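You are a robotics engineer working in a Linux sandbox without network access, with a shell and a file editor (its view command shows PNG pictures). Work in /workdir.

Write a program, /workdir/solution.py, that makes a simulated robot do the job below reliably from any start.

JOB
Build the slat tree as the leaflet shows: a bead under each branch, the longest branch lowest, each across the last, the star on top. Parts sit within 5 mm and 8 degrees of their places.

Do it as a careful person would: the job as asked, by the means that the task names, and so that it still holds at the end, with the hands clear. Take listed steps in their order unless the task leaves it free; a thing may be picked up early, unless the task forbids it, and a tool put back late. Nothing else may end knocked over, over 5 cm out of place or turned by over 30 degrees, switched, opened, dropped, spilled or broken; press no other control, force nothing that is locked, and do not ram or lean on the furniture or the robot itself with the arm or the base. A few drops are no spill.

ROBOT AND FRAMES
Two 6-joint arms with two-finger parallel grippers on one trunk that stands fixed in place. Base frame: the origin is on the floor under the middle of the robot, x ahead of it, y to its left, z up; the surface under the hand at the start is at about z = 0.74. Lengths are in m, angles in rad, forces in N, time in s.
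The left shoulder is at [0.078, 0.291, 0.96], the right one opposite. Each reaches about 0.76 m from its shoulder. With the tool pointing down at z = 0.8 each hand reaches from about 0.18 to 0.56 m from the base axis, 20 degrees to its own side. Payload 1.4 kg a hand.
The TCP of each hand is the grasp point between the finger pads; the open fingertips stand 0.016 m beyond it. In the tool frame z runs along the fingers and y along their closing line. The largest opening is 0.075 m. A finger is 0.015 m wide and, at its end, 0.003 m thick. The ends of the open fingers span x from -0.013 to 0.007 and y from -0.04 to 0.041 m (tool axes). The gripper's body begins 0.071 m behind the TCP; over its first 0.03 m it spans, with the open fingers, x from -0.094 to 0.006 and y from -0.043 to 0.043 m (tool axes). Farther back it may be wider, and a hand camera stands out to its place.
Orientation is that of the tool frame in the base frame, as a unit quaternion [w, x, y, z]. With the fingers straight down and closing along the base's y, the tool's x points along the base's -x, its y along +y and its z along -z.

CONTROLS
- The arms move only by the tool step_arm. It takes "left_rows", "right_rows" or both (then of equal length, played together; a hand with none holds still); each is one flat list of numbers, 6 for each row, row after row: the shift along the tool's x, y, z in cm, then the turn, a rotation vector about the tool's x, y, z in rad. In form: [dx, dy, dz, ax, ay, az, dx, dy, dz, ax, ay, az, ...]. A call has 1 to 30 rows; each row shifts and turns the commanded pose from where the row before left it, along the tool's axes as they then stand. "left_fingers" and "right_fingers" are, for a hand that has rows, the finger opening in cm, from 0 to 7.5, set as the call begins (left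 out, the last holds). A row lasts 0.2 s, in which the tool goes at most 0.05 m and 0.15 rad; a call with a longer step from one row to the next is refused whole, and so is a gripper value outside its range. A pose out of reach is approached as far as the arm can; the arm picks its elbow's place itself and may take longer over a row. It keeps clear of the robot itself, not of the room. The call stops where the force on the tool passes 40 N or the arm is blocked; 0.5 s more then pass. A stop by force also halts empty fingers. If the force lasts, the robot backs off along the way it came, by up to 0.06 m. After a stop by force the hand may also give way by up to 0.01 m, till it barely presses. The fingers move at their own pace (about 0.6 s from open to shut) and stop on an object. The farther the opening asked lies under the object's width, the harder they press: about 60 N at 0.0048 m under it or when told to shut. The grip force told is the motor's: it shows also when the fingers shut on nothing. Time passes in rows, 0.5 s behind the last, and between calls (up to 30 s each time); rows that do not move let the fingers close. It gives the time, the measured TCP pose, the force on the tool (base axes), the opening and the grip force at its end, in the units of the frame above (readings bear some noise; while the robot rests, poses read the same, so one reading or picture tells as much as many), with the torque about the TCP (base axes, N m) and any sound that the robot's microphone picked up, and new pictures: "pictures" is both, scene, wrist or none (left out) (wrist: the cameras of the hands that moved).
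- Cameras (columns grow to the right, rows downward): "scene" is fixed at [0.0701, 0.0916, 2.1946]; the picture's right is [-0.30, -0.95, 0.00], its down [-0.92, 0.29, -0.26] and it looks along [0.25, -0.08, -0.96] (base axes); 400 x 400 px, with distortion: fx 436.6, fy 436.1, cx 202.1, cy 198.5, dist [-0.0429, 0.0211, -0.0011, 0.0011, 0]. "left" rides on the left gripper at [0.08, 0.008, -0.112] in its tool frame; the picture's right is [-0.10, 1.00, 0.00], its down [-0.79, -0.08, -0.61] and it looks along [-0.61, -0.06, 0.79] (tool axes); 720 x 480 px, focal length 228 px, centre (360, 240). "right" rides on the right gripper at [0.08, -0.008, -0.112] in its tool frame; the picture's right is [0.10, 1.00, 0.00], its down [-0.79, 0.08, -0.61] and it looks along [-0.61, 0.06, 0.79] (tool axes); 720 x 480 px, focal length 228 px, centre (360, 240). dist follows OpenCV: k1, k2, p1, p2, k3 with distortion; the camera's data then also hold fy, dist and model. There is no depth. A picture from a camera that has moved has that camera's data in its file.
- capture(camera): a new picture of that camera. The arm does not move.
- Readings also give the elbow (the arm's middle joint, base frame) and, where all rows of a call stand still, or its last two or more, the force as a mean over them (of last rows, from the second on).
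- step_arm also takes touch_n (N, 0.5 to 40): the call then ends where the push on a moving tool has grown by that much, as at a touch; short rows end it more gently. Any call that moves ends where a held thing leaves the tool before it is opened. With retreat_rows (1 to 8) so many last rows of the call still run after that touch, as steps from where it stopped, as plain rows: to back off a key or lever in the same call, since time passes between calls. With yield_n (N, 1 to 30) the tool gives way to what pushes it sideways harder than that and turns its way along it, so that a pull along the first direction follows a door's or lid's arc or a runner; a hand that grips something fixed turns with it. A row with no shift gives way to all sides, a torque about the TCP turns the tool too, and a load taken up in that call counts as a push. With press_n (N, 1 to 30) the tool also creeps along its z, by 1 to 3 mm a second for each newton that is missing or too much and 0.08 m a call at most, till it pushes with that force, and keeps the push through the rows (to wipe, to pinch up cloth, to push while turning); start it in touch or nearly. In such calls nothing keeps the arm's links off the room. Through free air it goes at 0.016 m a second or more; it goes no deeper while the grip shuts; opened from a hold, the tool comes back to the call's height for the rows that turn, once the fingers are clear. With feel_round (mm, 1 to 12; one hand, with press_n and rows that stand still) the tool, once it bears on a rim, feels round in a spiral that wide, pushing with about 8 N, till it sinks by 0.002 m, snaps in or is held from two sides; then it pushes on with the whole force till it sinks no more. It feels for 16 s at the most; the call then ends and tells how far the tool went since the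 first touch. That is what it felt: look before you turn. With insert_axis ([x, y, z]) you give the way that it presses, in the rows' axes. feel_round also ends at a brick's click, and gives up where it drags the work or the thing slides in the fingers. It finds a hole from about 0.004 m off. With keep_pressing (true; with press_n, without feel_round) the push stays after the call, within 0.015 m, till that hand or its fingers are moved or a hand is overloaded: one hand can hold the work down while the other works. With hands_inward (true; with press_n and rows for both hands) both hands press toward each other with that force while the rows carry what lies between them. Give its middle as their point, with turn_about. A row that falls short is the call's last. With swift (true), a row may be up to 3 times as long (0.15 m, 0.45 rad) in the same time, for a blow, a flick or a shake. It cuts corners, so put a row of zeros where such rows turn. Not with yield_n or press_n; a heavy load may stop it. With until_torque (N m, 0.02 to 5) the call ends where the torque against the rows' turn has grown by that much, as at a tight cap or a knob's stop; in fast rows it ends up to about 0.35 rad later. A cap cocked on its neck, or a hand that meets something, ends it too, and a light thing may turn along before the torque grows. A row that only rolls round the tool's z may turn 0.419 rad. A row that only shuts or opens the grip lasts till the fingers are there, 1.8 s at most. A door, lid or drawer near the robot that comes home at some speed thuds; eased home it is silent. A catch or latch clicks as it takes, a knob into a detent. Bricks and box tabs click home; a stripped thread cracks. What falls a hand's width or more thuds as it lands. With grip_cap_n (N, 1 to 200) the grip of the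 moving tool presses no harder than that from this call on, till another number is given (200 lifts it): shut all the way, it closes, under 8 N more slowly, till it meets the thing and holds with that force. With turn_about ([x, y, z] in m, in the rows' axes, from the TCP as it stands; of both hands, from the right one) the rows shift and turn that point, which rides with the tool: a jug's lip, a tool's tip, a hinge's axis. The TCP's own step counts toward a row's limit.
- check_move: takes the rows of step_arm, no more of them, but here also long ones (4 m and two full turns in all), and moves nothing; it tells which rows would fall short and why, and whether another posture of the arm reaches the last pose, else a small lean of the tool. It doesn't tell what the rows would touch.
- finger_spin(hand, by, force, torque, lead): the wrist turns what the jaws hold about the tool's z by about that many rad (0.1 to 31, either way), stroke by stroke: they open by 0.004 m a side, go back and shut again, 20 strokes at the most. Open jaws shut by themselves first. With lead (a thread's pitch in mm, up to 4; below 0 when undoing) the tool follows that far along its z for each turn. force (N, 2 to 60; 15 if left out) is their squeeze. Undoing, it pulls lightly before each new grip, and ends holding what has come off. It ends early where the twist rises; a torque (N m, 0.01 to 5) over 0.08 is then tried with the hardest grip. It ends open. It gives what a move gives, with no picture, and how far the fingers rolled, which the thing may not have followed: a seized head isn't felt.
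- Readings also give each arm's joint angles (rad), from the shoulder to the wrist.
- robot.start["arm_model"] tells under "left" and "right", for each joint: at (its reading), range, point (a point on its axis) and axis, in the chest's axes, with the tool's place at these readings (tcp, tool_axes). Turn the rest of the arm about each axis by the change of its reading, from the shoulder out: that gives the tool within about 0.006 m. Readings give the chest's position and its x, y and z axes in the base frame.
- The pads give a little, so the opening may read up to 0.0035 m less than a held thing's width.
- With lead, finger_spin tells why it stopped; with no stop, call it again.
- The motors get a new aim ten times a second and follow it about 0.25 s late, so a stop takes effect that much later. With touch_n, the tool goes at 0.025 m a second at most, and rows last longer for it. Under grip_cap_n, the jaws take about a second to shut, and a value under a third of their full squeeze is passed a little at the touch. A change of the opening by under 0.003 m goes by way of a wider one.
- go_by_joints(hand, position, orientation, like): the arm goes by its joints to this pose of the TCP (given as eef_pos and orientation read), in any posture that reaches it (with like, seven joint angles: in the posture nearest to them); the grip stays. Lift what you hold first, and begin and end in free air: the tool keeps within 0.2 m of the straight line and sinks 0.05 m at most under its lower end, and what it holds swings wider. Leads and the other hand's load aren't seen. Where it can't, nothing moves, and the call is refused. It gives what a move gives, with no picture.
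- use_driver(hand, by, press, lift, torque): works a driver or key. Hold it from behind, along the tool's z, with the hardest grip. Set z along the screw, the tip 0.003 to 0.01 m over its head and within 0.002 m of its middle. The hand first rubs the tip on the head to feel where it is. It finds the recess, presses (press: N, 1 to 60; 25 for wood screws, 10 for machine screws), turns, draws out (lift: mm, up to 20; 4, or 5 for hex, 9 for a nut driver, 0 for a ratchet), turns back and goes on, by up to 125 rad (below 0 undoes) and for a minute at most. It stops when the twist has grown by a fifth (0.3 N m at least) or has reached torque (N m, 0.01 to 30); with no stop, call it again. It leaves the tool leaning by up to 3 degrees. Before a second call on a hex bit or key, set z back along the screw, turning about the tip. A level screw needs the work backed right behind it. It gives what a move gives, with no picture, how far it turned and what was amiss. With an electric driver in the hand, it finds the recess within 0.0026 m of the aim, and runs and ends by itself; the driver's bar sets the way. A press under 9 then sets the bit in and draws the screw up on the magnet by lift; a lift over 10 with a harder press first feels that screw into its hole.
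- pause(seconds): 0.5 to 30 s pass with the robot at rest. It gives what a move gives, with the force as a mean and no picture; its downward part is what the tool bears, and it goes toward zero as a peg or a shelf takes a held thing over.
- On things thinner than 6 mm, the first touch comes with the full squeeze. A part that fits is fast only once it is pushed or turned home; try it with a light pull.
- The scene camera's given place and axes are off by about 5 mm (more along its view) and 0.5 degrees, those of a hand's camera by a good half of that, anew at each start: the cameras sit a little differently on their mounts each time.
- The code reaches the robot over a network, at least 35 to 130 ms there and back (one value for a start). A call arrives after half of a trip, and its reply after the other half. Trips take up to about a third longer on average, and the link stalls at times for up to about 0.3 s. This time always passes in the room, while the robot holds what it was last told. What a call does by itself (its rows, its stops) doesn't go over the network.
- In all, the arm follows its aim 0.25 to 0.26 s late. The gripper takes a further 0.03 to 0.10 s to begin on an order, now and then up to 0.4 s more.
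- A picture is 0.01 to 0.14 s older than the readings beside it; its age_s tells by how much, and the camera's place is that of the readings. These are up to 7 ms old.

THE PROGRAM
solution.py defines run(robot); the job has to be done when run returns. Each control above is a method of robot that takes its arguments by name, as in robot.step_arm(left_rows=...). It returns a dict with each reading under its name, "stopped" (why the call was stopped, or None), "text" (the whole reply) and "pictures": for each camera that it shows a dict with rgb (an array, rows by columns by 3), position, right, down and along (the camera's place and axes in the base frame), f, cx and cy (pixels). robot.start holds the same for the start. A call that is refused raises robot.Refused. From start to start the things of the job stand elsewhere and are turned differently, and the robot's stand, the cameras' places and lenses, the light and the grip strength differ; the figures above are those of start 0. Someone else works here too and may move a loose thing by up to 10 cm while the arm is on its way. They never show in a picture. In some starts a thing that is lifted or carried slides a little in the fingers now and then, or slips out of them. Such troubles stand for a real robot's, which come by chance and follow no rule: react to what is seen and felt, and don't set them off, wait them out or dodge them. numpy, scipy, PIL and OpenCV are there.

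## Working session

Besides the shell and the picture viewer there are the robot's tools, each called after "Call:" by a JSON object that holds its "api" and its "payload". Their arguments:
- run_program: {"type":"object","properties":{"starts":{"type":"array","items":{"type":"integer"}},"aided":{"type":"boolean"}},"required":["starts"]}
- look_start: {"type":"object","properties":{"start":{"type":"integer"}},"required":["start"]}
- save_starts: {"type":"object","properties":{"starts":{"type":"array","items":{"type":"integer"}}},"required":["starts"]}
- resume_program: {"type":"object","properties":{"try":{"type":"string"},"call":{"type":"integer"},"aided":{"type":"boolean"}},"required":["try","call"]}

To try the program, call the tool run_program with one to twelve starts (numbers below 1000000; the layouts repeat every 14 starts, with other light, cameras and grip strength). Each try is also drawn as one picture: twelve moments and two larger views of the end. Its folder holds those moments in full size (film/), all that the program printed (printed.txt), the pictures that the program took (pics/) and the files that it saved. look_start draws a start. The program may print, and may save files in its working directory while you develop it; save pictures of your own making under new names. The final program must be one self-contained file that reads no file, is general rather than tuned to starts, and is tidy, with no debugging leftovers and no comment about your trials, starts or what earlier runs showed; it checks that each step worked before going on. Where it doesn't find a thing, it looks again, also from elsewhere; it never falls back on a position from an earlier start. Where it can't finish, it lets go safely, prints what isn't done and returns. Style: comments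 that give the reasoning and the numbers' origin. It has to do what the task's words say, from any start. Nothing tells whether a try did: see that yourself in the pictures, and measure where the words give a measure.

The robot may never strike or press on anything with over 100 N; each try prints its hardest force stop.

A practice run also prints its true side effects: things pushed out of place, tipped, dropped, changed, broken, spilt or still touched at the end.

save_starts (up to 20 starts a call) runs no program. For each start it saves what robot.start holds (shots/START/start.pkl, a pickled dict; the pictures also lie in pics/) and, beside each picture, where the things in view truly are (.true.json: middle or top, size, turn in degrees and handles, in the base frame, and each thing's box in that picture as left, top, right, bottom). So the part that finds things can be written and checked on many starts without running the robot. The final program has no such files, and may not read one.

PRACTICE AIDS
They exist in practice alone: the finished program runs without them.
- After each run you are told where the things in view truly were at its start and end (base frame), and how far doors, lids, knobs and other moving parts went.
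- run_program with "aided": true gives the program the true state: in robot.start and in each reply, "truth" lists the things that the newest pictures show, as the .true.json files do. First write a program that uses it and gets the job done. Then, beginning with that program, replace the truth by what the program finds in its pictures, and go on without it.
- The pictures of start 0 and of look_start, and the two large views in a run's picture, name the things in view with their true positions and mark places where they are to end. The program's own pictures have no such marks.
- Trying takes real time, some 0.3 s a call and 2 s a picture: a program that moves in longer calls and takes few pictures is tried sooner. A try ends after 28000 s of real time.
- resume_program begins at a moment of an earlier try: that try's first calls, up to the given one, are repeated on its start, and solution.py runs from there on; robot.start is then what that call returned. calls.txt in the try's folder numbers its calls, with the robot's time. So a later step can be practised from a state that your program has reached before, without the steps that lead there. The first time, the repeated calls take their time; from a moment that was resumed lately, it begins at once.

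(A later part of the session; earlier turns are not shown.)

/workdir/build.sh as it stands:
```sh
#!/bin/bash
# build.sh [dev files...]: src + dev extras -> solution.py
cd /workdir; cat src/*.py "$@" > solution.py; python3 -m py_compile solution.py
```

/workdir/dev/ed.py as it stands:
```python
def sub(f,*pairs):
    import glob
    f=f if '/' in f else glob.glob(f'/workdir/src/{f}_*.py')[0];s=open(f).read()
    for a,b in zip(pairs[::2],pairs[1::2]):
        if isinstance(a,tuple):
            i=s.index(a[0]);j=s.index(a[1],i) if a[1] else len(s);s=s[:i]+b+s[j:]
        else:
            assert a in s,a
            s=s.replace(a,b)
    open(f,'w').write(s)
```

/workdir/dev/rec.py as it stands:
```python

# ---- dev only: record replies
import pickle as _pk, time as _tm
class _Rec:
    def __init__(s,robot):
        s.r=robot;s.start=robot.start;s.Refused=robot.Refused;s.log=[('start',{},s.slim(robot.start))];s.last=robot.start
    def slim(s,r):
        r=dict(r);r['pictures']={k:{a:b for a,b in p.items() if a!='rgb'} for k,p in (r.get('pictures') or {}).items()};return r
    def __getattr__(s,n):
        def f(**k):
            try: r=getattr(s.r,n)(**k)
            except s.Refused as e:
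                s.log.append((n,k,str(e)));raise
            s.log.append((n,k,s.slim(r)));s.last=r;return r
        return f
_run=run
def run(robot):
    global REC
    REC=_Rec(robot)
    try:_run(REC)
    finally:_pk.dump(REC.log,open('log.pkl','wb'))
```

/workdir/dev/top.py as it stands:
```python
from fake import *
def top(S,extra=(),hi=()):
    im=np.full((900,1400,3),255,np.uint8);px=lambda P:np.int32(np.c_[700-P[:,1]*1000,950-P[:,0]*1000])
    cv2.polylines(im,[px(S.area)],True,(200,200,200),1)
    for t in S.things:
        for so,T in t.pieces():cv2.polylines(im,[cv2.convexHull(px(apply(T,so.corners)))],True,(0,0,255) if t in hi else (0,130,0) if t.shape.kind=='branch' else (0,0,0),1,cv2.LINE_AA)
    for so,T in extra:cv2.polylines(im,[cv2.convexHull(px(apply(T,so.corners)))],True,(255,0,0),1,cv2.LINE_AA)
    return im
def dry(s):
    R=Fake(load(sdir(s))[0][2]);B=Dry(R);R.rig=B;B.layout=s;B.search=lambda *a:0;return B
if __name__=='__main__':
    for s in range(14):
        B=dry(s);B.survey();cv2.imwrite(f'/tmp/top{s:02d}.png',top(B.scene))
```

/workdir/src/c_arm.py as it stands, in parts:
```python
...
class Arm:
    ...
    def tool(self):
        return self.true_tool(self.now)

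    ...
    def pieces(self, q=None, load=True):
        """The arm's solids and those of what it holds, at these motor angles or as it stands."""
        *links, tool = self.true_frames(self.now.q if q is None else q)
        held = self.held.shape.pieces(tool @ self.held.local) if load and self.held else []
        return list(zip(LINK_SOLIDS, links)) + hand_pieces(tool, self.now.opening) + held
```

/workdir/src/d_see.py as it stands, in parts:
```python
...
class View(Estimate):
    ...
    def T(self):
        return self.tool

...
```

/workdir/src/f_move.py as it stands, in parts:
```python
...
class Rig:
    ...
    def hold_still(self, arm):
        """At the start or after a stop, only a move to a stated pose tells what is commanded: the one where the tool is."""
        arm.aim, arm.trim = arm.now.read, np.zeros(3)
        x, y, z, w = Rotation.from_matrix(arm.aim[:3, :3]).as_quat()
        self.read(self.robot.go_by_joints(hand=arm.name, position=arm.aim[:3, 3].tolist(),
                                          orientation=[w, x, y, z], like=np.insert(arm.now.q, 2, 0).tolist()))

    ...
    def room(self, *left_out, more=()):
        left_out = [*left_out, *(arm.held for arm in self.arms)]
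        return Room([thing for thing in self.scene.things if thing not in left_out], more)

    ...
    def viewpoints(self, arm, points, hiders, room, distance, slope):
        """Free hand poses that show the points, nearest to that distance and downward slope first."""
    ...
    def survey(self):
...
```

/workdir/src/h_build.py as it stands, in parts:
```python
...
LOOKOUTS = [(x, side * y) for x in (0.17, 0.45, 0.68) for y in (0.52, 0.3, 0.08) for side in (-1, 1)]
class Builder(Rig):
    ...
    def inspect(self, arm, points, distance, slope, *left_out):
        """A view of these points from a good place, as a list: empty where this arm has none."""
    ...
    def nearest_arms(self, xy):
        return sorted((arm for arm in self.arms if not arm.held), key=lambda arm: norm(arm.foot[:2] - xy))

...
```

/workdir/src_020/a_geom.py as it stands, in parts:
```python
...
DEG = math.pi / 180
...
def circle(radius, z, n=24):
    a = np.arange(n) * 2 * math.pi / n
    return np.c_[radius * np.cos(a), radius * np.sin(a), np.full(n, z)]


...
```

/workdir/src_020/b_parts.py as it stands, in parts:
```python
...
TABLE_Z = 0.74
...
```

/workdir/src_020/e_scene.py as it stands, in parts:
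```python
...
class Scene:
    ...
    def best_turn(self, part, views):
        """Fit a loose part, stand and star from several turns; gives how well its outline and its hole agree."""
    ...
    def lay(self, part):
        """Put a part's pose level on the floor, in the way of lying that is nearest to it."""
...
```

```bash
cd /workdir/dev; cat > t30.py <<'E'
from top import *
B=dry(2);B.survey()
for a in B.arms:B.hold_still(a)
for xy in LOOKOUTS:
    spot = circle(0.02, TABLE_Z + 0.02, 6) + [*xy, 0]
    arm=B.nearest_arms(xy)[0]
    hiders = [piece for thing in B.scene.fixtures for piece in thing.pieces()]
    V=list(islice(B.viewpoints(arm,spot,hiders,B.room(),.28,55*DEG),6))
    print(xy,arm.name,[T[:3,3].round(3).tolist() for T in V])
E
python3 t30.py; cat ../src/c_arm.py
```

```text
(0.17, -0.52) right [[0.138, -0.483, 0.91], [0.127, -0.496, 0.91], [0.093, -0.512, 0.881], [0.121, -0.512, 0.91], [0.095, -0.539, 0.881], [0.121, -0.529, 0.91]]
(0.17, 0.52) left [[0.201, 0.486, 0.908], [0.188, 0.477, 0.908], [0.211, 0.499, 0.908], [0.172, 0.474, 0.908], [0.216, 0.514, 0.908], [0.243, 0.504, 0.878]]
(0.17, -0.3) right []
(0.17, 0.3) left []
(0.17, -0.08) right [[0.188, -0.126, 0.91], [0.202, -0.117, 0.91], [0.213, -0.104, 0.91], [0.24, -0.114, 0.881], [0.271, -0.125, 0.862], [0.202, -0.151, 0.951]]
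(0.17, 0.08) left [[0.184, 0.124, 0.908], [0.198, 0.117, 0.908], [0.236, 0.115, 0.878], [0.268, 0.127, 0.858], [0.209, 0.105, 0.908], [0.178, 0.183, 0.919]]
(0.45, -0.52) right [[0.373, -0.512, 0.881], [0.34, -0.512, 0.862], [0.38, -0.486, 0.881], [0.375, -0.539, 0.881], [0.349, -0.475, 0.862], [0.401, -0.512, 0.91]]
(0.45, 0.52) left [[0.422, 0.451, 0.878], [0.436, 0.476, 0.908], [0.405, 0.421, 0.858], [0.4, 0.465, 0.878], [0.452, 0.474, 0.908], [0.447, 0.445, 0.878]]
(0.45, -0.3) right [[0.344, -0.33, 0.862], [0.361, -0.365, 0.862], [0.386, -0.344, 0.881], [0.375, -0.319, 0.881], [0.408, -0.325, 0.91], [0.405, -0.363, 0.881]]
(0.45, 0.3) left [[0.352, 0.253, 0.858], [0.384, 0.265, 0.878], [0.4, 0.245, 0.878], [0.374, 0.223, 0.858], [0.422, 0.263, 0.908], [0.342, 0.29, 0.858]]
(0.45, -0.08) right [[0.405, -0.143, 0.881], [0.388, -0.171, 0.862], [0.434, -0.127, 0.91], [0.429, -0.154, 0.881], [0.419, -0.118, 0.91], [0.423, -0.187, 0.862]]
(0.45, 0.08) left [[0.376, 0.07, 0.878], [0.377, 0.096, 0.878], [0.342, 0.07, 0.858], [0.405, 0.07, 0.908], [0.345, 0.107, 0.858], [0.384, 0.045, 0.878]]
(0.68, -0.52) right [[0.601, -0.512, 0.897], [0.608, -0.486, 0.897], [0.564, -0.512, 0.931], [0.574, -0.473, 0.931], [0.596, -0.44, 0.931], [0.513, -0.512, 0.978]]
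(0.68, 0.52) left [[0.613, 0.485, 0.895], [0.605, 0.51, 0.895], [0.601, 0.44, 0.93], [0.579, 0.472, 0.93], [0.568, 0.51, 0.93], [0.562, 0.408, 0.977]]
(0.68, -0.3) right []
(0.68, 0.3) left [[0.613, 0.265, 0.895], [0.605, 0.29, 0.895], [0.583, 0.29, 0.86], [0.606, 0.316, 0.895], [0.616, 0.341, 0.895], [0.579, 0.252, 0.93]]
(0.68, -0.08) right []
(0.68, 0.08) left []
# ---------------------------------------------------------------- the arms

JOINTS = [0, 1, 3, 4, 5, 6]  # of the seven readings, the third belongs to no real joint
# Link sizes, as arm_model gives them: the two shoulder axes lie 0.02 m apart, then come
# upper arm, forearm, the wrist's link and the TCP's place from the wrist's last two axes.
SHOULDER, UPPER_ARM, FOREARM, WRIST = 0.02, 0.264, np.array([0.245, 0, 0.06]), 0.074
TCP_OFFSET = np.array([0.044, 0, 0.1663])
STRAIGHT = math.atan2(FOREARM[2], FOREARM[0])  # the elbow's reading at full stretch
LINK_MASSES = (1.2, 1.0, 0.45, 0.4, 0.6)  # rough, in kg: the calibration scales their effect
LINK_SOLIDS = (Solid(box((-0.035, 0.035), (-0.045, 0.045), (0, 0.30))),
               Solid(box((-0.03, 0.28), (-0.04, 0.04), (0.025, 0.095))),
               Solid(box((-0.03, 0.105), (-0.035, 0.035), (-0.03, 0.10))))
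# Gripper body (the task's figures), wrist motor, and the camera with its rod, in tool axes.
HAND_SOLIDS = [Solid(box((-0.094, 0.006), (-0.05, 0.05), (-0.101, -0.071))),
               Solid(box((-0.09, -0.014), (-0.03, 0.03), (-0.17, -0.10)))]
CAMERA_SOLIDS = [Solid(box((-0.012, 0.012), (-0.02, 0.02), (-0.022, 0)) @ rot_y(38 * DEG) + [0.08, 0, -0.112]),
                 Solid(box((-0.014, 0.08), (-0.012, 0.012), (-0.135, -0.118)))]
# A fingertip's outline as its camera sees it; y counts outward from the pad.
FINGER_LINE = np.array([[5.5, 19.6, -40], [5.5, 7.7, -11.6], [5.5, 2.8, 15.7],
                        [5.5, 0.45, 15.7], [-9.0, 0.45, 15.7], [-39.0, 0.45, -30]]) / 1000
FINGER_SOLIDS = {side: [Solid(*(box((back, 0.0055), (0, side * thick), [z]) for back, thick, z in pair))
                        for pair in (((-0.009, 0.003, 0.0157), (-0.027, 0.008, -0.012)),
                                     ((-0.027, 0.008, -0.012), (-0.052, 0.024, -0.05)),
                                     ((-0.052, 0.024, -0.05), (-0.094, 0.036, -0.074)))]
                 for side in (-1, 1)}
# The robot's own chest: the shelf that bears both arms, and the scene camera's mast on it.
CHEST = Shape("chest", [Solid(box((-0.1, 0.164), (-0.43, 0.43), (0.8, 0.86)), box((-0.1, 0.154), (-0.43, 0.43), [0.79])),
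                        Solid(box((-0.1, 0.06), (-0.07, 0.07), (0.86, 1.5)))])

# What lies between the motors' readings and the true pose, as (usual value, spread): the
# joints' zeros; their give under gravity (per N m), play under gravity and give under
# friction; the tilt of the arm's foot and the TCP's error in the middle of its workspace;
# the camera's seat. The spreads cover the task's "some millimetres and 2 to 6 degrees";
# the survey fits all of it anew.
ERRORS = {"zero": (np.zeros(6), np.array([0.4, 0.8, 0.8, 3, 2.5, 2.5]) * DEG),
          "sag": (np.array([0, 0.04, 0.06, 0.22, 0.03, 0]) * DEG, np.array([0, 0.03, 0.07, 0.12, 0.1, 0]) * DEG),
          "play": (np.array([0, 0, 0, 0.1, 0.13, 0]) * DEG, np.array([0, 0, 0, 0.08, 0.07, 0]) * DEG),
          "drag": (np.array([-0.1, -0.13, -0.12, -0.09, -0.2, -0.08]), np.full(6, 0.05)),
          "foot": (np.array([0, -0.9 * DEG, 0, 0, 0, 0]), np.r_[0.4 * DEG, 0.5 * DEG, 0, 0.002, 0.002, 0.001]),
          "camera": (np.zeros(6), np.repeat([0.25 * DEG, 0.003], 3))}
ERROR_MEAN, ERROR_SPREAD = (np.array([pair[i] for pair in ERRORS.values()]) for i in (0, 1))


def finger_pieces(tool, opening):
    return [(solid, shifted(tool, tool[:3, 1] * side * opening / 2))
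            for side, solids in FINGER_SOLIDS.items() for solid in solids]


def body_pieces(tool, camera=True):
    return [(solid, tool) for solid in HAND_SOLIDS + CAMERA_SOLIDS * camera]


def hand_pieces(tool, opening, camera=True):
    return finger_pieces(tool, opening) + body_pieces(tool, camera)


HAND_DOTS = np.vstack([apply(T, np.vstack([s.corners, s.dots[::4]])) for s, T in hand_pieces(np.eye(4), 0.06)])


class Mishap(Exception):
    """A step did not work; it is taken up anew after a fresh look."""


class Posture:
    """One reading of an arm, with all that its true pose depends on."""

    def __init__(self, arm, reply):
        w, x, y, z = reply[arm.name + "_orientation"]
        self.read = pose(Rotation.from_quat([x, y, z, w]).as_matrix(), reply[arm.name + "_eef_pos"])
        self.q = arm.solve(self.read)[0]
        self.opening = reply[arm.name + "_gripper_width"]
        self.force = np.array(reply[arm.name + "_contact_force"])
        self.lag = np.zeros(6)


class Arm:
    def __init__(self, name, start):
        self.name, self.side = name, 1 if name == "left" else -1
        model = start["arm_model"][name]
        self.limits = np.array(model["range"])[JOINTS]
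        self.foot = np.array(start["chest position"]) + np.array(model["point"][0]) * [1, 1, 0]
        self.now = Posture(self, start)
        self.aim = self.now.read  # rows count from the commanded pose
        self.heading = np.zeros(6)  # from -1 to 1, the way that each joint last went
        self.trim = np.zeros(3)  # by how much the tool has to be aimed beyond its goal hereabouts
        picture = start["pictures"][name]
        axes = Rotation.from_matrix(np.array([picture[k] for k in ("right", "down", "along")]).T)
        self.given_mount = inv(self.now.read) @ pose(axes.as_matrix(), picture["position"])
        self.middle = pose(hand_axes(0, 0), [0.35, 0.3 * self.side, 0.9])
        self.x = np.zeros(ERROR_MEAN.size)
        self.white = None
        self.held, self.width = None, 0.0
        self.failed = []  # tool poses at which a step went wrong
        self.update()

    def update(self):
        self.errors = dict(zip(ERRORS, ERROR_MEAN + ERROR_SPREAD * self.x.reshape(-1, 6)))
        self.tilt = pose(rot(self.errors["foot"][:3]), self.foot) @ pose(p=-self.foot)
        self.mount = self.given_mount @ nudge(self.errors["camera"])
        # Degrees at the wrist would be centimetres at the TCP, which is off by millimetres
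        # only: so the readings hold a shift that makes up for them.
        q = self.solve(self.middle)[0]
        self.shift = self.errors["foot"][3:] + (self.middle - self.bent_frames(q)[-1])[:3, 3]
        levers = self.bent_levers(q, 0)
        self.shift_levers = np.eye(3, ERROR_MEAN.size, 27) - levers[3:] - np.cross(levers[:3].T, self.middle[:3, 3]).T

    def frames(self, q):
        """Frames of upper arm, forearm, wrist and tool for these joint angles."""
        R = rot_z(-self.side * q[0])
        upper = pose(R @ rot_y(q[1]), self.foot + SHOULDER * R[:, 0])
        fore = upper @ pose(rot_y(q[2] - math.pi / 2), UPPER_ARM * UP)
        wrist = fore @ pose(rot_y(q[3]), FOREARM)
        R = rot_z(self.side * (q[4] - math.pi / 2)) @ rot_x(-self.side * q[5]) @ rot_y(math.pi / 2)
        return upper, fore, wrist, wrist @ pose(R, R @ TCP_OFFSET + [WRIST, 0, 0])

    def solve(self, tool):
        """Joint angles (elbow up) for a tool pose, and how much of the arm's length is to spare."""
        R = tool[:3, :3]
        x, y, z = tool[:3, 3] - R @ TCP_OFFSET - self.foot
        bearing = math.atan2(y, x)
        R = rot_z(-bearing) @ R
        pitch = math.pi / 2 + math.atan2(-R[0, 2], -R[2, 2])
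        swing = math.asin(max(-1, min(1, R[1, 2])))
        R = (rot_y(pitch) @ rot_z(swing)).T @ R
        out, up = math.hypot(x, y) - SHOULDER - WRIST * math.cos(pitch), z + WRIST * math.sin(pitch)
        a, b, span = UPPER_ARM, norm(FOREARM), math.hypot(out, up)
        raised = math.atan2(up, out) + math.acos(min(1, (a * a + span * span - b * b) / (2 * a * span)))
        fore = (math.atan2(up - a * math.sin(raised), out - a * math.cos(raised))
                - math.atan2(FOREARM[2], FOREARM[0]))
        q = np.array([-self.side * bearing, math.pi / 2 - raised, raised - fore, pitch + fore,
                      math.pi / 2 + self.side * swing, -self.side * math.atan2(R[2, 1], R[1, 1])])
        return q, a + b - span

    def gravity(self, q):
        """The torque of the arm's weight about each joint."""
        upper, fore, wrist, tool = self.frames(q)
        joints = [upper[:3, 3], fore[:3, 3], wrist[:3, 3], apply(tool, -TCP_OFFSET)]
        centres = np.array([(a + b) / 2 for a, b in zip(joints, joints[1:])]
                           + [joints[3] + d * tool[:3, 2] for d in (0.016, 0.076)])
        torque = np.zeros(6)
        for j, axis in enumerate([upper[:3, 1]] * 3 + [self.side * wrist[:3, 2]]):
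            lever = np.dot(LINK_MASSES[j:], centres[j:] - joints[j])
            torque[j + 1] = 9.8 * (lever[0] * axis[1] - lever[1] * axis[0])
        return torque

    def slack(self, q):
        """True joint angles less the motors', at rest."""
        torque = self.gravity(q)
        return self.errors["zero"] + self.errors["sag"] * torque + self.errors["play"] * np.tanh(torque / 0.1)

    def bent_frames(self, q, lag=0):
        return [self.tilt @ T for T in self.frames(q + self.slack(q) + self.errors["drag"] * lag)]

    def outward(self, q):
        """The direction from the shoulder to the wrist."""
        return rot_z(-self.side * q[0]) @ rot_y(q[1] + (q[2] - STRAIGHT) / 2)[:, 2]

    def true_frames(self, q, lag=0):
        """Where the links truly are at these motor angles.

        The joints bring the shift about in one linear step. Toward full stretch, where the
        elbow turns far for it, that step falls short by shift^2 / (4 * length to spare).
        """
        out, spare = self.outward(q), (UPPER_ARM + norm(FOREARM)) * (1 - math.cos((q[2] - STRAIGHT) / 2))
        shift = self.shift - out * (self.shift @ out) ** 2 / (4 * spare + 0.004)
        return [shifted(T, shift) for T in self.bent_frames(q, lag)]

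    def true_tool(self, posture):
        return self.true_frames(posture.q, posture.lag)[-1]

    def bent_levers(self, q, lag):
        upper, fore, wrist, tool = self.bent_frames(q)
        knuckle, torque = apply(tool, -TCP_OFFSET), self.gravity(q)
        axes = np.array([-self.side * UP, upper[:3, 1], fore[:3, 1], wrist[:3, 1],
                         self.side * wrist[:3, 2], -self.side * tool[:3, 2]])
        points = [self.foot, upper[:3, 3], fore[:3, 3], wrist[:3, 3], knuckle, knuckle]
        blocks = [np.c_[axes, np.cross(points, axes)].T * k for k in (1, torque, np.tanh(torque / 0.1), lag)]
        return np.hstack(blocks + [twists(pose(p=self.foot))[:, :3], np.zeros((6, 9))])

    def levers(self, posture):
        """How each of the errors moves the tool."""
        levers = self.bent_levers(posture.q, posture.lag)
        levers[3:] += self.shift_levers
        return levers * ERROR_SPREAD.ravel()

    @property
    def tool(self):
        return self.true_tool(self.now)

    def holds(self):
        """Whether the fingers are still held apart by what they took."""
        return bool(self.held) and self.width / 2 < self.now.opening < self.width + 0.004

    def mishap(self, tool, what):
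        self.failed.append(tool)
        return Mishap(f"the {self.name} hand {what}")

    def motors_for(self, tool):
        """Motor angles that truly bring the tool there, and the leeway left to the arm's limits.

        Leeway is in rad; 1 mm of length to spare, or of distance from the arm itself, counts as 0.01 rad.
        """
        true, spare = self.solve(inv(self.tilt) @ tool)
        leeway = min(10 * spare, self.joint_room(true) + 0.03)  # the hard stops lie 0.03 rad beyond the ranges
        out = self.outward(true)
        along = self.shift @ out
        spare += along
        leeway = min(leeway, 10 * (spare - 1.05 * abs(along)))  # beyond that, a farther aim brings the hand back
        if leeway < 0:
            return true, leeway
        short = (spare + 0.001 - math.sqrt((spare + 0.001) ** 2 - along ** 2)) / 2  # as in true_frames
        q = self.solve(inv(self.tilt) @ shifted(tool, short * out - self.shift))[0]
        q = q - self.slack(q)
        return q, min(leeway, self.joint_room(q), max(0, 10 * self.body_room(q)) if tool[0, 3] < 0.33 else 1)

    def joint_room(self, q):
        return min((q - self.limits[:, 0]).min(), (self.limits[:, 1] - q).min())

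    def body_room(self, q):
        """How much nearer the hand may come to the chest or its own arm; going by its readings, the robot halts there."""
        upper, fore, _, tool = self.frames(q)
        hand = apply(tool, HAND_DOTS)
        spine = np.vstack([np.linspace(self.foot - 0.08 * UP, self.foot, 3), np.linspace(upper[:3, 3], fore[:3, 3], 9)])
        # It keeps about 7 mm from the shelf and 55 mm from the axes of the arm's foot and upper arm.
        return min(CHEST.solids[0].clearance(hand) - 0.007, cdist(hand, spine).min() - 0.055)

    def links(self, tool):
        """The solids of the arm behind the hand, with the tool at this pose."""
        return list(zip(LINK_SOLIDS, self.true_frames(self.motors_for(tool)[0])))

    def pieces(self, q=None, load=True):
        """The arm's solids and those of what it holds, at these motor angles or as it stands."""
        *links, tool = self.true_frames(self.now.q if q is None else q)
        held = self.held.shape.pieces(tool @ self.held.local) if load and self.held else []
        return list(zip(LINK_SOLIDS, links)) + hand_pieces(tool, self.now.opening) + held
```

```bash
cd /workdir/dev; cat > e6.py <<'E'
from ed import sub
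sub('f','''BEARING = 7.5''','''REARMOST = 0.1  # the hand stays ahead of the shoulders: what is behind them was not surveyed
BEARING = 7.5''',
'and tool[0, 3] > 0.1 and','and tool[0, 3] > REARMOST and',
'if spare > 0.08:','if spare > 0.08 and tool[0, 3] > REARMOST + 0.02:')
sub('h','''            self.scene.best_turn(stand, views or [])
''','''            self.scene.best_turn(stand, views or [])
            self.scene.lay(stand)
''')
E
python3 e6.py; cd ..; ./build.sh dev/dbg.py dev/rec.py; cd dev; cat > t31.py <<'E'
from top import *
for s in (2,5,9):
  B=dry(s);B.survey()
  for a in B.arms:B.hold_still(a)
  for xy in LOOKOUTS:
    spot = circle(0.02, TABLE_Z + 0.02, 6) + [*xy, 0]
    arm=B.nearest_arms(xy)[0];t=time.time()
    print(xy,len(B.inspect(arm,spot,.28,55*DEG,*B.scene.parts)),round(time.time()-t,1),end=' | ')
  print()
E
python3 t31.py
```

```text
(0.17, -0.52) 1 0.2 | (0.17, 0.52) 1 0.3 | (0.17, -0.3) 0 0.1 | (0.17, 0.3) 0 0.1 | (0.17, -0.08) 1 0.3 | (0.17, 0.08) 1 0.3 | (0.45, -0.52) 1 0.2 | (0.45, 0.52) 1 0.2 | (0.45, -0.3) 1 0.1 | (0.45, 0.3) 1 0.1 | (0.45, -0.08) 1 0.1 | (0.45, 0.08) 1 0.1 | (0.68, -0.52) 1 0.2 | (0.68, 0.52) 1 0.1 | (0.68, -0.3) 0 0.1 | (0.68, 0.3) 1 0.1 | (0.68, -0.08) 0 0.0 | (0.68, 0.08) 0 0.0 | 
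(0.17, -0.52) 1 0.2 | (0.17, 0.52) 1 0.2 | (0.17, -0.3) 0 0.1 | (0.17, 0.3) 0 0.1 | (0.17, -0.08) 1 0.3 | (0.17, 0.08) 1 0.2 | (0.45, -0.52) 1 0.2 | (0.45, 0.52) 1 0.2 | (0.45, -0.3) 1 0.1 | (0.45, 0.3) 1 0.1 | (0.45, -0.08) 1 0.1 | (0.45, 0.08) 1 0.1 | (0.68, -0.52) 1 0.1 | (0.68, 0.52) 1 0.1 | (0.68, -0.3) 1 0.1 | (0.68, 0.3) 1 0.1 | (0.68, -0.08) 1 0.1 | (0.68, 0.08) 1 0.1 | 
(0.17, -0.52) 1 0.2 | (0.17, 0.52) 1 0.2 | (0.17, -0.3) 0 0.1 | (0.17, 0.3) 0 0.1 | (0.17, -0.08) 1 0.3 | (0.17, 0.08) 1 0.3 | (0.45, -0.52) 1 0.2 | (0.45, 0.52) 1 0.3 | (0.45, -0.3) 1 0.1 | (0.45, 0.3) 1 0.1 | (0.45, -0.08) 1 0.2 | (0.45, 0.08) 1 0.2 | (0.68, -0.52) 1 0.2 | (0.68, 0.52) 1 0.2 | (0.68, -0.3) 1 0.1 | (0.68, 0.3) 1 0.1 | (0.68, -0.08) 0 0.0 | (0.68, 0.08) 0 0.0 | 
```

Call:
{"api": "run_program", "payload": {"starts": [16,14,17,23,26,27], "aided": true}}

```text
start 16: the program ran to its end; ended at 1403 s after 671 calls; force stops 0; side effects: none; picture: runs/021_start16/film.png
truly, at the start (base frame, m): log slice stand middle [0.432, -0.081, 0.758], turned -90.0 degrees; square tree trunk middle [0.345, -0.3, 0.749], turned -90.0 degrees; tree bead middle [0.241, -0.133, 0.748], turned -87.0 degrees; tree branch middle [0.274, 0.243, 0.75], turned 105.0 degrees; tree bead middle [0.339, -0.486, 0.752], turned 179.0 degrees; tree branch middle [0.457, 0.275, 0.75], turned -90.0 degrees; tree bead middle [0.191, -0.148, 0.748], turned 115.0 degrees; tree branch middle [0.176, 0.201, 0.746], turned -91.0 degrees; tree bead middle [0.304, -0.621, 0.748], turned 56.0 degrees; tree branch middle [0.401, 0.295, 0.75], turned -90.0 degrees; tree bead middle [0.158, -0.482, 0.748], turned 158.0 degrees; tree branch middle [0.428, 0.15, 0.75], turned 5.0 degrees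; tree bead middle [0.227, -0.218, 0.748], turned 61.0 degrees; tree branch middle [0.223, 0.414, 0.746], turned -145.0 degrees; tree bead middle [0.299, -0.367, 0.752], turned -1.0 degrees; tree branch middle [0.262, 0.019, 0.746], turned -134.0 degrees
truly, at the end (base frame, m): log slice stand middle [0.433, -0.081, 0.758], turned -90.0 degrees; tree bead middle [0.433, -0.081, 0.784], turned 165.0 degrees; tree branch middle [0.433, -0.08, 0.798], turned 0.0 degrees; tree bead middle [0.433, -0.08, 0.812], turned -137.0 degrees; tree branch middle [0.433, -0.08, 0.826], turned -90.0 degrees; tree bead middle [0.433, -0.079, 0.923], turned 25.0 degrees; tree branch middle [0.433, -0.08, 0.853], turned 0.0 degrees; tree bead middle [0.433, -0.08, 0.867], turned -117.0 degrees; tree branch middle [0.433, -0.08, 0.881], turned -90.0 degrees; tree bead middle [0.433, -0.079, 0.951], turned -25.0 degrees; tree branch middle [0.433, -0.079, 0.909], turned 0.0 degrees; tree bead middle [0.432, -0.079, 0.895], turned 157.0 degrees; tree branch middle [0.433, -0.079, 0.937], turned -90.0 degrees; tree bead middle [0.433, -0.08, 0.839], turned 129.0 degrees; tree branch middle [0.433, -0.078, 0.965], turned 180.0 degrees; tree top star middle [0.433, -0.079, 1.002], turned -1.0 degrees
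Trying again: the 136 mm branch did not go on
Trying again: the 48 mm branch did not go on
The tree is built.

start 14: the program ran to its end; ended at 1211 s after 597 calls; force stops 0; side effects: none; picture: runs/021_start14/film.png
truly, at the start (base frame, m): log slice stand middle [0.518, 0.029, 0.758], turned -176.0 degrees; square tree trunk middle [0.435, -0.256, 0.749], turned -87.0 degrees; tree bead middle [0.292, -0.122, 0.748], turned 94.0 degrees; tree branch middle [0.377, 0.33, 0.75], turned -86.0 degrees; tree bead middle [0.311, 0.038, 0.748], turned 173.0 degrees; tree branch middle [0.519, 0.144, 0.746], turned 177.0 degrees; tree bead middle [0.333, -0.324, 0.752], turned -24.0 degrees; tree branch middle [0.269, 0.272, 0.75], turned -86.0 degrees; tree bead middle [0.348, -0.029, 0.748], turned -113.0 degrees; tree branch middle [0.671, 0.334, 0.746], turned -55.0 degrees; tree bead middle [0.355, -0.147, 0.748], turned -111.0 degrees; tree branch middle [0.251, 0.049, 0.746], turned -113.0 degrees; tree bead middle [0.35, -0.382, 0.752], turned 177.0 degrees; tree branch middle [0.301, 0.394, 0.75], turned 43.0 degrees; tree bead middle [0.55, -0.412, 0.752], turned -91.0 degrees; tree branch middle [0.329, 0.487, 0.746], turned -63.0 degrees
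truly, at the end (base frame, m): log slice stand middle [0.526, 0.032, 0.758], turned -175.0 degrees; tree bead middle [0.525, 0.033, 0.895], turned -160.0 degrees; tree branch middle [0.526, 0.032, 0.798], turned -176.0 degrees; tree bead middle [0.526, 0.033, 0.784], turned 58.0 degrees; tree branch middle [0.526, 0.032, 0.826], turned 95.0 degrees; tree bead middle [0.524, 0.033, 0.951], turned -49.0 degrees; tree branch middle [0.525, 0.032, 0.853], turned -175.0 degrees; tree bead middle [0.526, 0.032, 0.839], turned -35.0 degrees; tree branch middle [0.525, 0.033, 0.881], turned -85.0 degrees; tree bead middle [0.526, 0.032, 0.812], turned -33.0 degrees; tree branch middle [0.525, 0.033, 0.909], turned 5.0 degrees; tree bead middle [0.524, 0.033, 0.923], turned -80.0 degrees; tree branch middle [0.524, 0.033, 0.937], turned -86.0 degrees; tree bead middle [0.525, 0.032, 0.867], turned -18.0 degrees; tree branch middle [0.524, 0.033, 0.965], turned -175.0 degrees; tree top star middle [0.524, 0.033, 1.002], turned 4.0 degrees
Trying again: the 158 mm branch did not go on
Trying again: the 136 mm branch did not go on
Trying again: the 48 mm branch did not go on
The tree is built.

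start 17: the program ran to its end; ended at 1028 s after 516 calls; force stops 0; side effects: none; picture: runs/021_start17/film.png
truly, at the start (base frame, m): log slice stand middle [0.396, 0.017, 0.758], turned 97.0 degrees; square tree trunk middle [0.493, -0.316, 0.749], turned -86.0 degrees; tree bead middle [0.511, 0.019, 0.748], turned -87.0 degrees; tree branch middle [0.433, 0.302, 0.75], turned -85.0 degrees; tree bead middle [0.553, -0.189, 0.748], turned 58.0 degrees; tree branch middle [0.541, 0.351, 0.75], turned -85.0 degrees; tree bead middle [0.332, -0.149, 0.748], turned -31.0 degrees; tree branch middle [0.281, 0.035, 0.746], turned -85.0 degrees; tree bead middle [0.306, -0.092, 0.748], turned 21.0 degrees; tree branch middle [0.483, 0.366, 0.75], turned -85.0 degrees; tree bead middle [0.551, -0.112, 0.748], turned 139.0 degrees; tree branch middle [0.543, 0.226, 0.75], turned -152.0 degrees; tree bead middle [0.429, -0.099, 0.748], turned 151.0 degrees; tree branch middle [0.351, 0.4, 0.75], turned -158.0 degrees; tree bead middle [0.264, -0.286, 0.748], turned 47.0 degrees; tree branch middle [0.758, 0.25, 0.746], turned 5.0 degrees
truly, at the end (base frame, m): log slice stand middle [0.398, 0.018, 0.758], turned 97.0 degrees; tree bead middle [0.398, 0.018, 0.784], turned -46.0 degrees; tree branch middle [0.397, 0.018, 0.798], turned -83.0 degrees; tree bead middle [0.397, 0.018, 0.839], turned 55.0 degrees; tree branch middle [0.397, 0.018, 0.826], turned -173.0 degrees; tree bead middle [0.396, 0.018, 0.895], turned -46.0 degrees; tree branch middle [0.397, 0.018, 0.853], turned -83.0 degrees; tree bead middle [0.396, 0.018, 0.923], turned -16.0 degrees; tree branch middle [0.396, 0.018, 0.881], turned -173.0 degrees; tree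 bead middle [0.397, 0.018, 0.812], turned -158.0 degrees; tree branch middle [0.396, 0.018, 0.909], turned 97.0 degrees; tree bead middle [0.397, 0.018, 0.867], turned 151.0 degrees; tree branch middle [0.396, 0.018, 0.937], turned -173.0 degrees; tree bead middle [0.396, 0.018, 0.951], turned 104.0 degrees; tree branch middle [0.396, 0.018, 0.965], turned -83.0 degrees; tree top star middle [0.396, 0.018, 1.002], turned 96.0 degrees
The tree is built.

start 23: the program ran to its end; ended at 1161 s after 550 calls; force stops 0; side effects: none; picture: runs/021_start23/film.png
truly, at the start (base frame, m): log slice stand middle [0.487, 0.0, 0.758], turned 91.0 degrees; square tree trunk middle [0.415, -0.2, 0.749], turned -90.0 degrees; tree bead middle [0.378, -0.463, 0.748], turned 25.0 degrees; tree branch middle [0.281, -0.039, 0.746], turned 85.0 degrees; tree bead middle [0.432, -0.116, 0.748], turned 148.0 degrees; tree branch middle [0.323, 0.339, 0.75], turned -92.0 degrees; tree bead middle [0.707, -0.339, 0.748], turned 6.0 degrees; tree branch middle [0.447, 0.392, 0.75], turned -90.0 degrees; tree bead middle [0.434, -0.469, 0.748], turned 55.0 degrees; tree branch middle [0.219, 0.532, 0.746], turned 78.0 degrees; tree bead middle [0.214, -0.332, 0.748], turned 113.0 degrees; tree branch middle [0.435, 0.527, 0.746], turned -4.0 degrees; tree bead middle [0.278, -0.488, 0.748], turned 80.0 degrees; tree branch middle [0.392, 0.116, 0.746], turned 131.0 degrees; tree bead middle [0.358, -0.001, 0.748], turned -126.0 degrees; tree branch middle [0.382, 0.385, 0.75], turned 155.0 degrees
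truly, at the end (base frame, m): log slice stand middle [0.49, 0.001, 0.758], turned 92.0 degrees; square tree trunk middle [0.49, 0.001, 0.866], turned -88.0 degrees; tree bead middle [0.491, 0.002, 0.867], turned 145.0 degrees; tree branch middle [0.491, 0.001, 0.798], turned -178.0 degrees; tree bead middle [0.491, 0.002, 0.812], turned -177.0 degrees; tree branch middle [0.491, 0.001, 0.826], turned -88.0 degrees; tree bead middle [0.491, 0.002, 0.923], turned 42.0 degrees; tree branch middle [0.491, 0.001, 0.853], turned -179.0 degrees; tree bead middle [0.491, 0.002, 0.839], turned 52.0 degrees; tree branch middle [0.491, 0.001, 0.881], turned 92.0 degrees; tree bead middle [0.491, 0.002, 0.951], turned 96.0 degrees; tree branch middle [0.49, 0.002, 0.909], turned 2.0 degrees; tree bead middle [0.491, 0.001, 0.895], turned -145.0 degrees; tree branch middle [0.49, 0.002, 0.937], turned 91.0 degrees; tree bead middle [0.491, 0.001, 0.784], turned -70.0 degrees; tree branch middle [0.381, 0.075, 0.746], turned 117.0 degrees
Trying again: the left hand stopped in row 9 (left hand): the held thing left the tool; the commanded pose is now the measured one
Trying again: the 180 mm branch has slipped out
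Trying again: the right hand stopped in row 9 (right hand): the held thing left the tool; the commanded pose is now the measured one
Trying again: the 158 mm branch has slipped out
Trying again: the 136 mm branch did not go on
Trying again: the 48 mm branch did not go on
Not mounted: 48 mm branch, star

start 26: the program ran to its end; ended at 1132 s after 571 calls; force stops 0; side effects: none; picture: runs/021_start26/film.png
truly, at the start (base frame, m): log slice stand middle [0.548, 0.033, 0.758], turned -61.0 degrees; square tree trunk middle [0.517, -0.315, 0.749], turned -83.0 degrees; tree bead middle [0.605, -0.376, 0.752], turned 1.0 degrees; tree branch middle [0.495, 0.285, 0.75], turned -90.0 degrees; tree bead middle [0.478, -0.178, 0.748], turned -127.0 degrees; tree branch middle [0.607, 0.325, 0.75], turned -90.0 degrees; tree bead middle [0.391, -0.392, 0.752], turned 174.0 degrees; tree branch middle [0.375, 0.268, 0.75], turned -94.0 degrees; tree bead middle [0.387, -0.103, 0.748], turned 92.0 degrees; tree branch middle [0.388, 0.118, 0.746], turned 157.0 degrees; tree bead middle [0.496, -0.09, 0.748], turned -27.0 degrees; tree branch middle [0.432, 0.008, 0.746], turned -86.0 degrees; tree bead middle [0.387, -0.18, 0.748], turned 28.0 degrees; tree branch middle [0.379, 0.486, 0.746], turned 144.0 degrees; tree bead middle [0.669, -0.101, 0.748], turned 13.0 degrees; tree branch middle [0.551, 0.22, 0.75], turned 169.0 degrees
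truly, at the end (base frame, m): log slice stand middle [0.55, 0.035, 0.758], turned -61.0 degrees; tree bead middle [0.549, 0.037, 0.867], turned 56.0 degrees; tree branch middle [0.55, 0.036, 0.798], turned -60.0 degrees; tree bead middle [0.548, 0.037, 0.895], turned -115.0 degrees; tree branch middle [0.549, 0.036, 0.826], turned -150.0 degrees; tree bead middle [0.548, 0.037, 0.951], turned -164.0 degrees; tree branch middle [0.549, 0.036, 0.853], turned -60.0 degrees; tree bead middle [0.549, 0.036, 0.812], turned 76.0 degrees; tree branch middle [0.548, 0.037, 0.881], turned -150.0 degrees; tree bead middle [0.55, 0.036, 0.784], turned 27.0 degrees; tree branch middle [0.548, 0.037, 0.909], turned -60.0 degrees; tree bead middle [0.549, 0.036, 0.839], turned 48.0 degrees; tree branch middle [0.548, 0.037, 0.937], turned -151.0 degrees; tree bead middle [0.548, 0.037, 0.923], turned 39.0 degrees; tree branch middle [0.548, 0.037, 0.965], turned 119.0 degrees; tree top star middle [0.548, 0.037, 1.002], turned 119.0 degrees
Trying again: the bead did not go on
The tree is built.

start 27: the program ran to its end; ended at 1060 s after 530 calls; force stops 0; side effects: none; picture: runs/021_start27/film.png
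truly, at the start (base frame, m): log slice stand middle [0.464, 0.013, 0.758], turned -90.0 degrees; square tree trunk middle [0.445, -0.15, 0.749], turned -90.0 degrees; tree bead middle [0.557, -0.352, 0.752], turned 67.0 degrees; tree branch middle [0.405, 0.418, 0.75], turned 96.0 degrees; tree bead middle [0.333, 0.003, 0.748], turned 17.0 degrees; tree branch middle [0.551, 0.442, 0.75], turned -90.0 degrees; tree bead middle [0.282, 0.013, 0.748], turned -101.0 degrees; tree branch middle [0.328, 0.35, 0.75], turned -90.0 degrees; tree bead middle [0.619, 0.022, 0.748], turned -50.0 degrees; tree branch middle [0.359, 0.12, 0.746], turned -2.0 degrees; tree bead middle [0.397, -0.347, 0.752], turned 44.0 degrees; tree branch middle [0.607, 0.104, 0.746], turned 160.0 degrees; tree bead middle [0.397, -0.435, 0.748], turned -127.0 degrees; tree branch middle [0.391, 0.559, 0.746], turned -154.0 degrees; tree bead middle [0.541, -0.247, 0.752], turned 125.0 degrees; tree branch middle [0.741, 0.381, 0.746], turned 21.0 degrees
truly, at the end (base frame, m): log slice stand middle [0.465, 0.014, 0.758], turned -90.0 degrees; tree bead middle [0.465, 0.014, 0.923], turned 141.0 degrees; tree branch middle [0.465, 0.014, 0.798], turned 1.0 degrees; tree bead middle [0.465, 0.015, 0.784], turned -5.0 degrees; tree branch middle [0.465, 0.014, 0.826], turned 88.0 degrees; tree bead middle [0.466, 0.014, 0.895], turned -9.0 degrees; tree branch middle [0.465, 0.014, 0.853], turned 179.0 degrees; tree bead middle [0.466, 0.014, 0.951], turned -7.0 degrees; tree branch middle [0.465, 0.014, 0.881], turned -90.0 degrees; tree bead middle [0.465, 0.014, 0.867], turned 140.0 degrees; tree branch middle [0.465, 0.014, 0.909], turned 180.0 degrees; tree bead middle [0.465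, 0.014, 0.839], turned -114.0 degrees; tree branch middle [0.465, 0.014, 0.937], turned 90.0 degrees; tree bead middle [0.466, 0.014, 0.812], turned -175.0 degrees; tree branch middle [0.465, 0.014, 0.965], turned 0.0 degrees; tree top star middle [0.465, 0.014, 1.002], turned 180.0 degrees
Trying again: the 70 mm branch did not go on
The tree is built.
```

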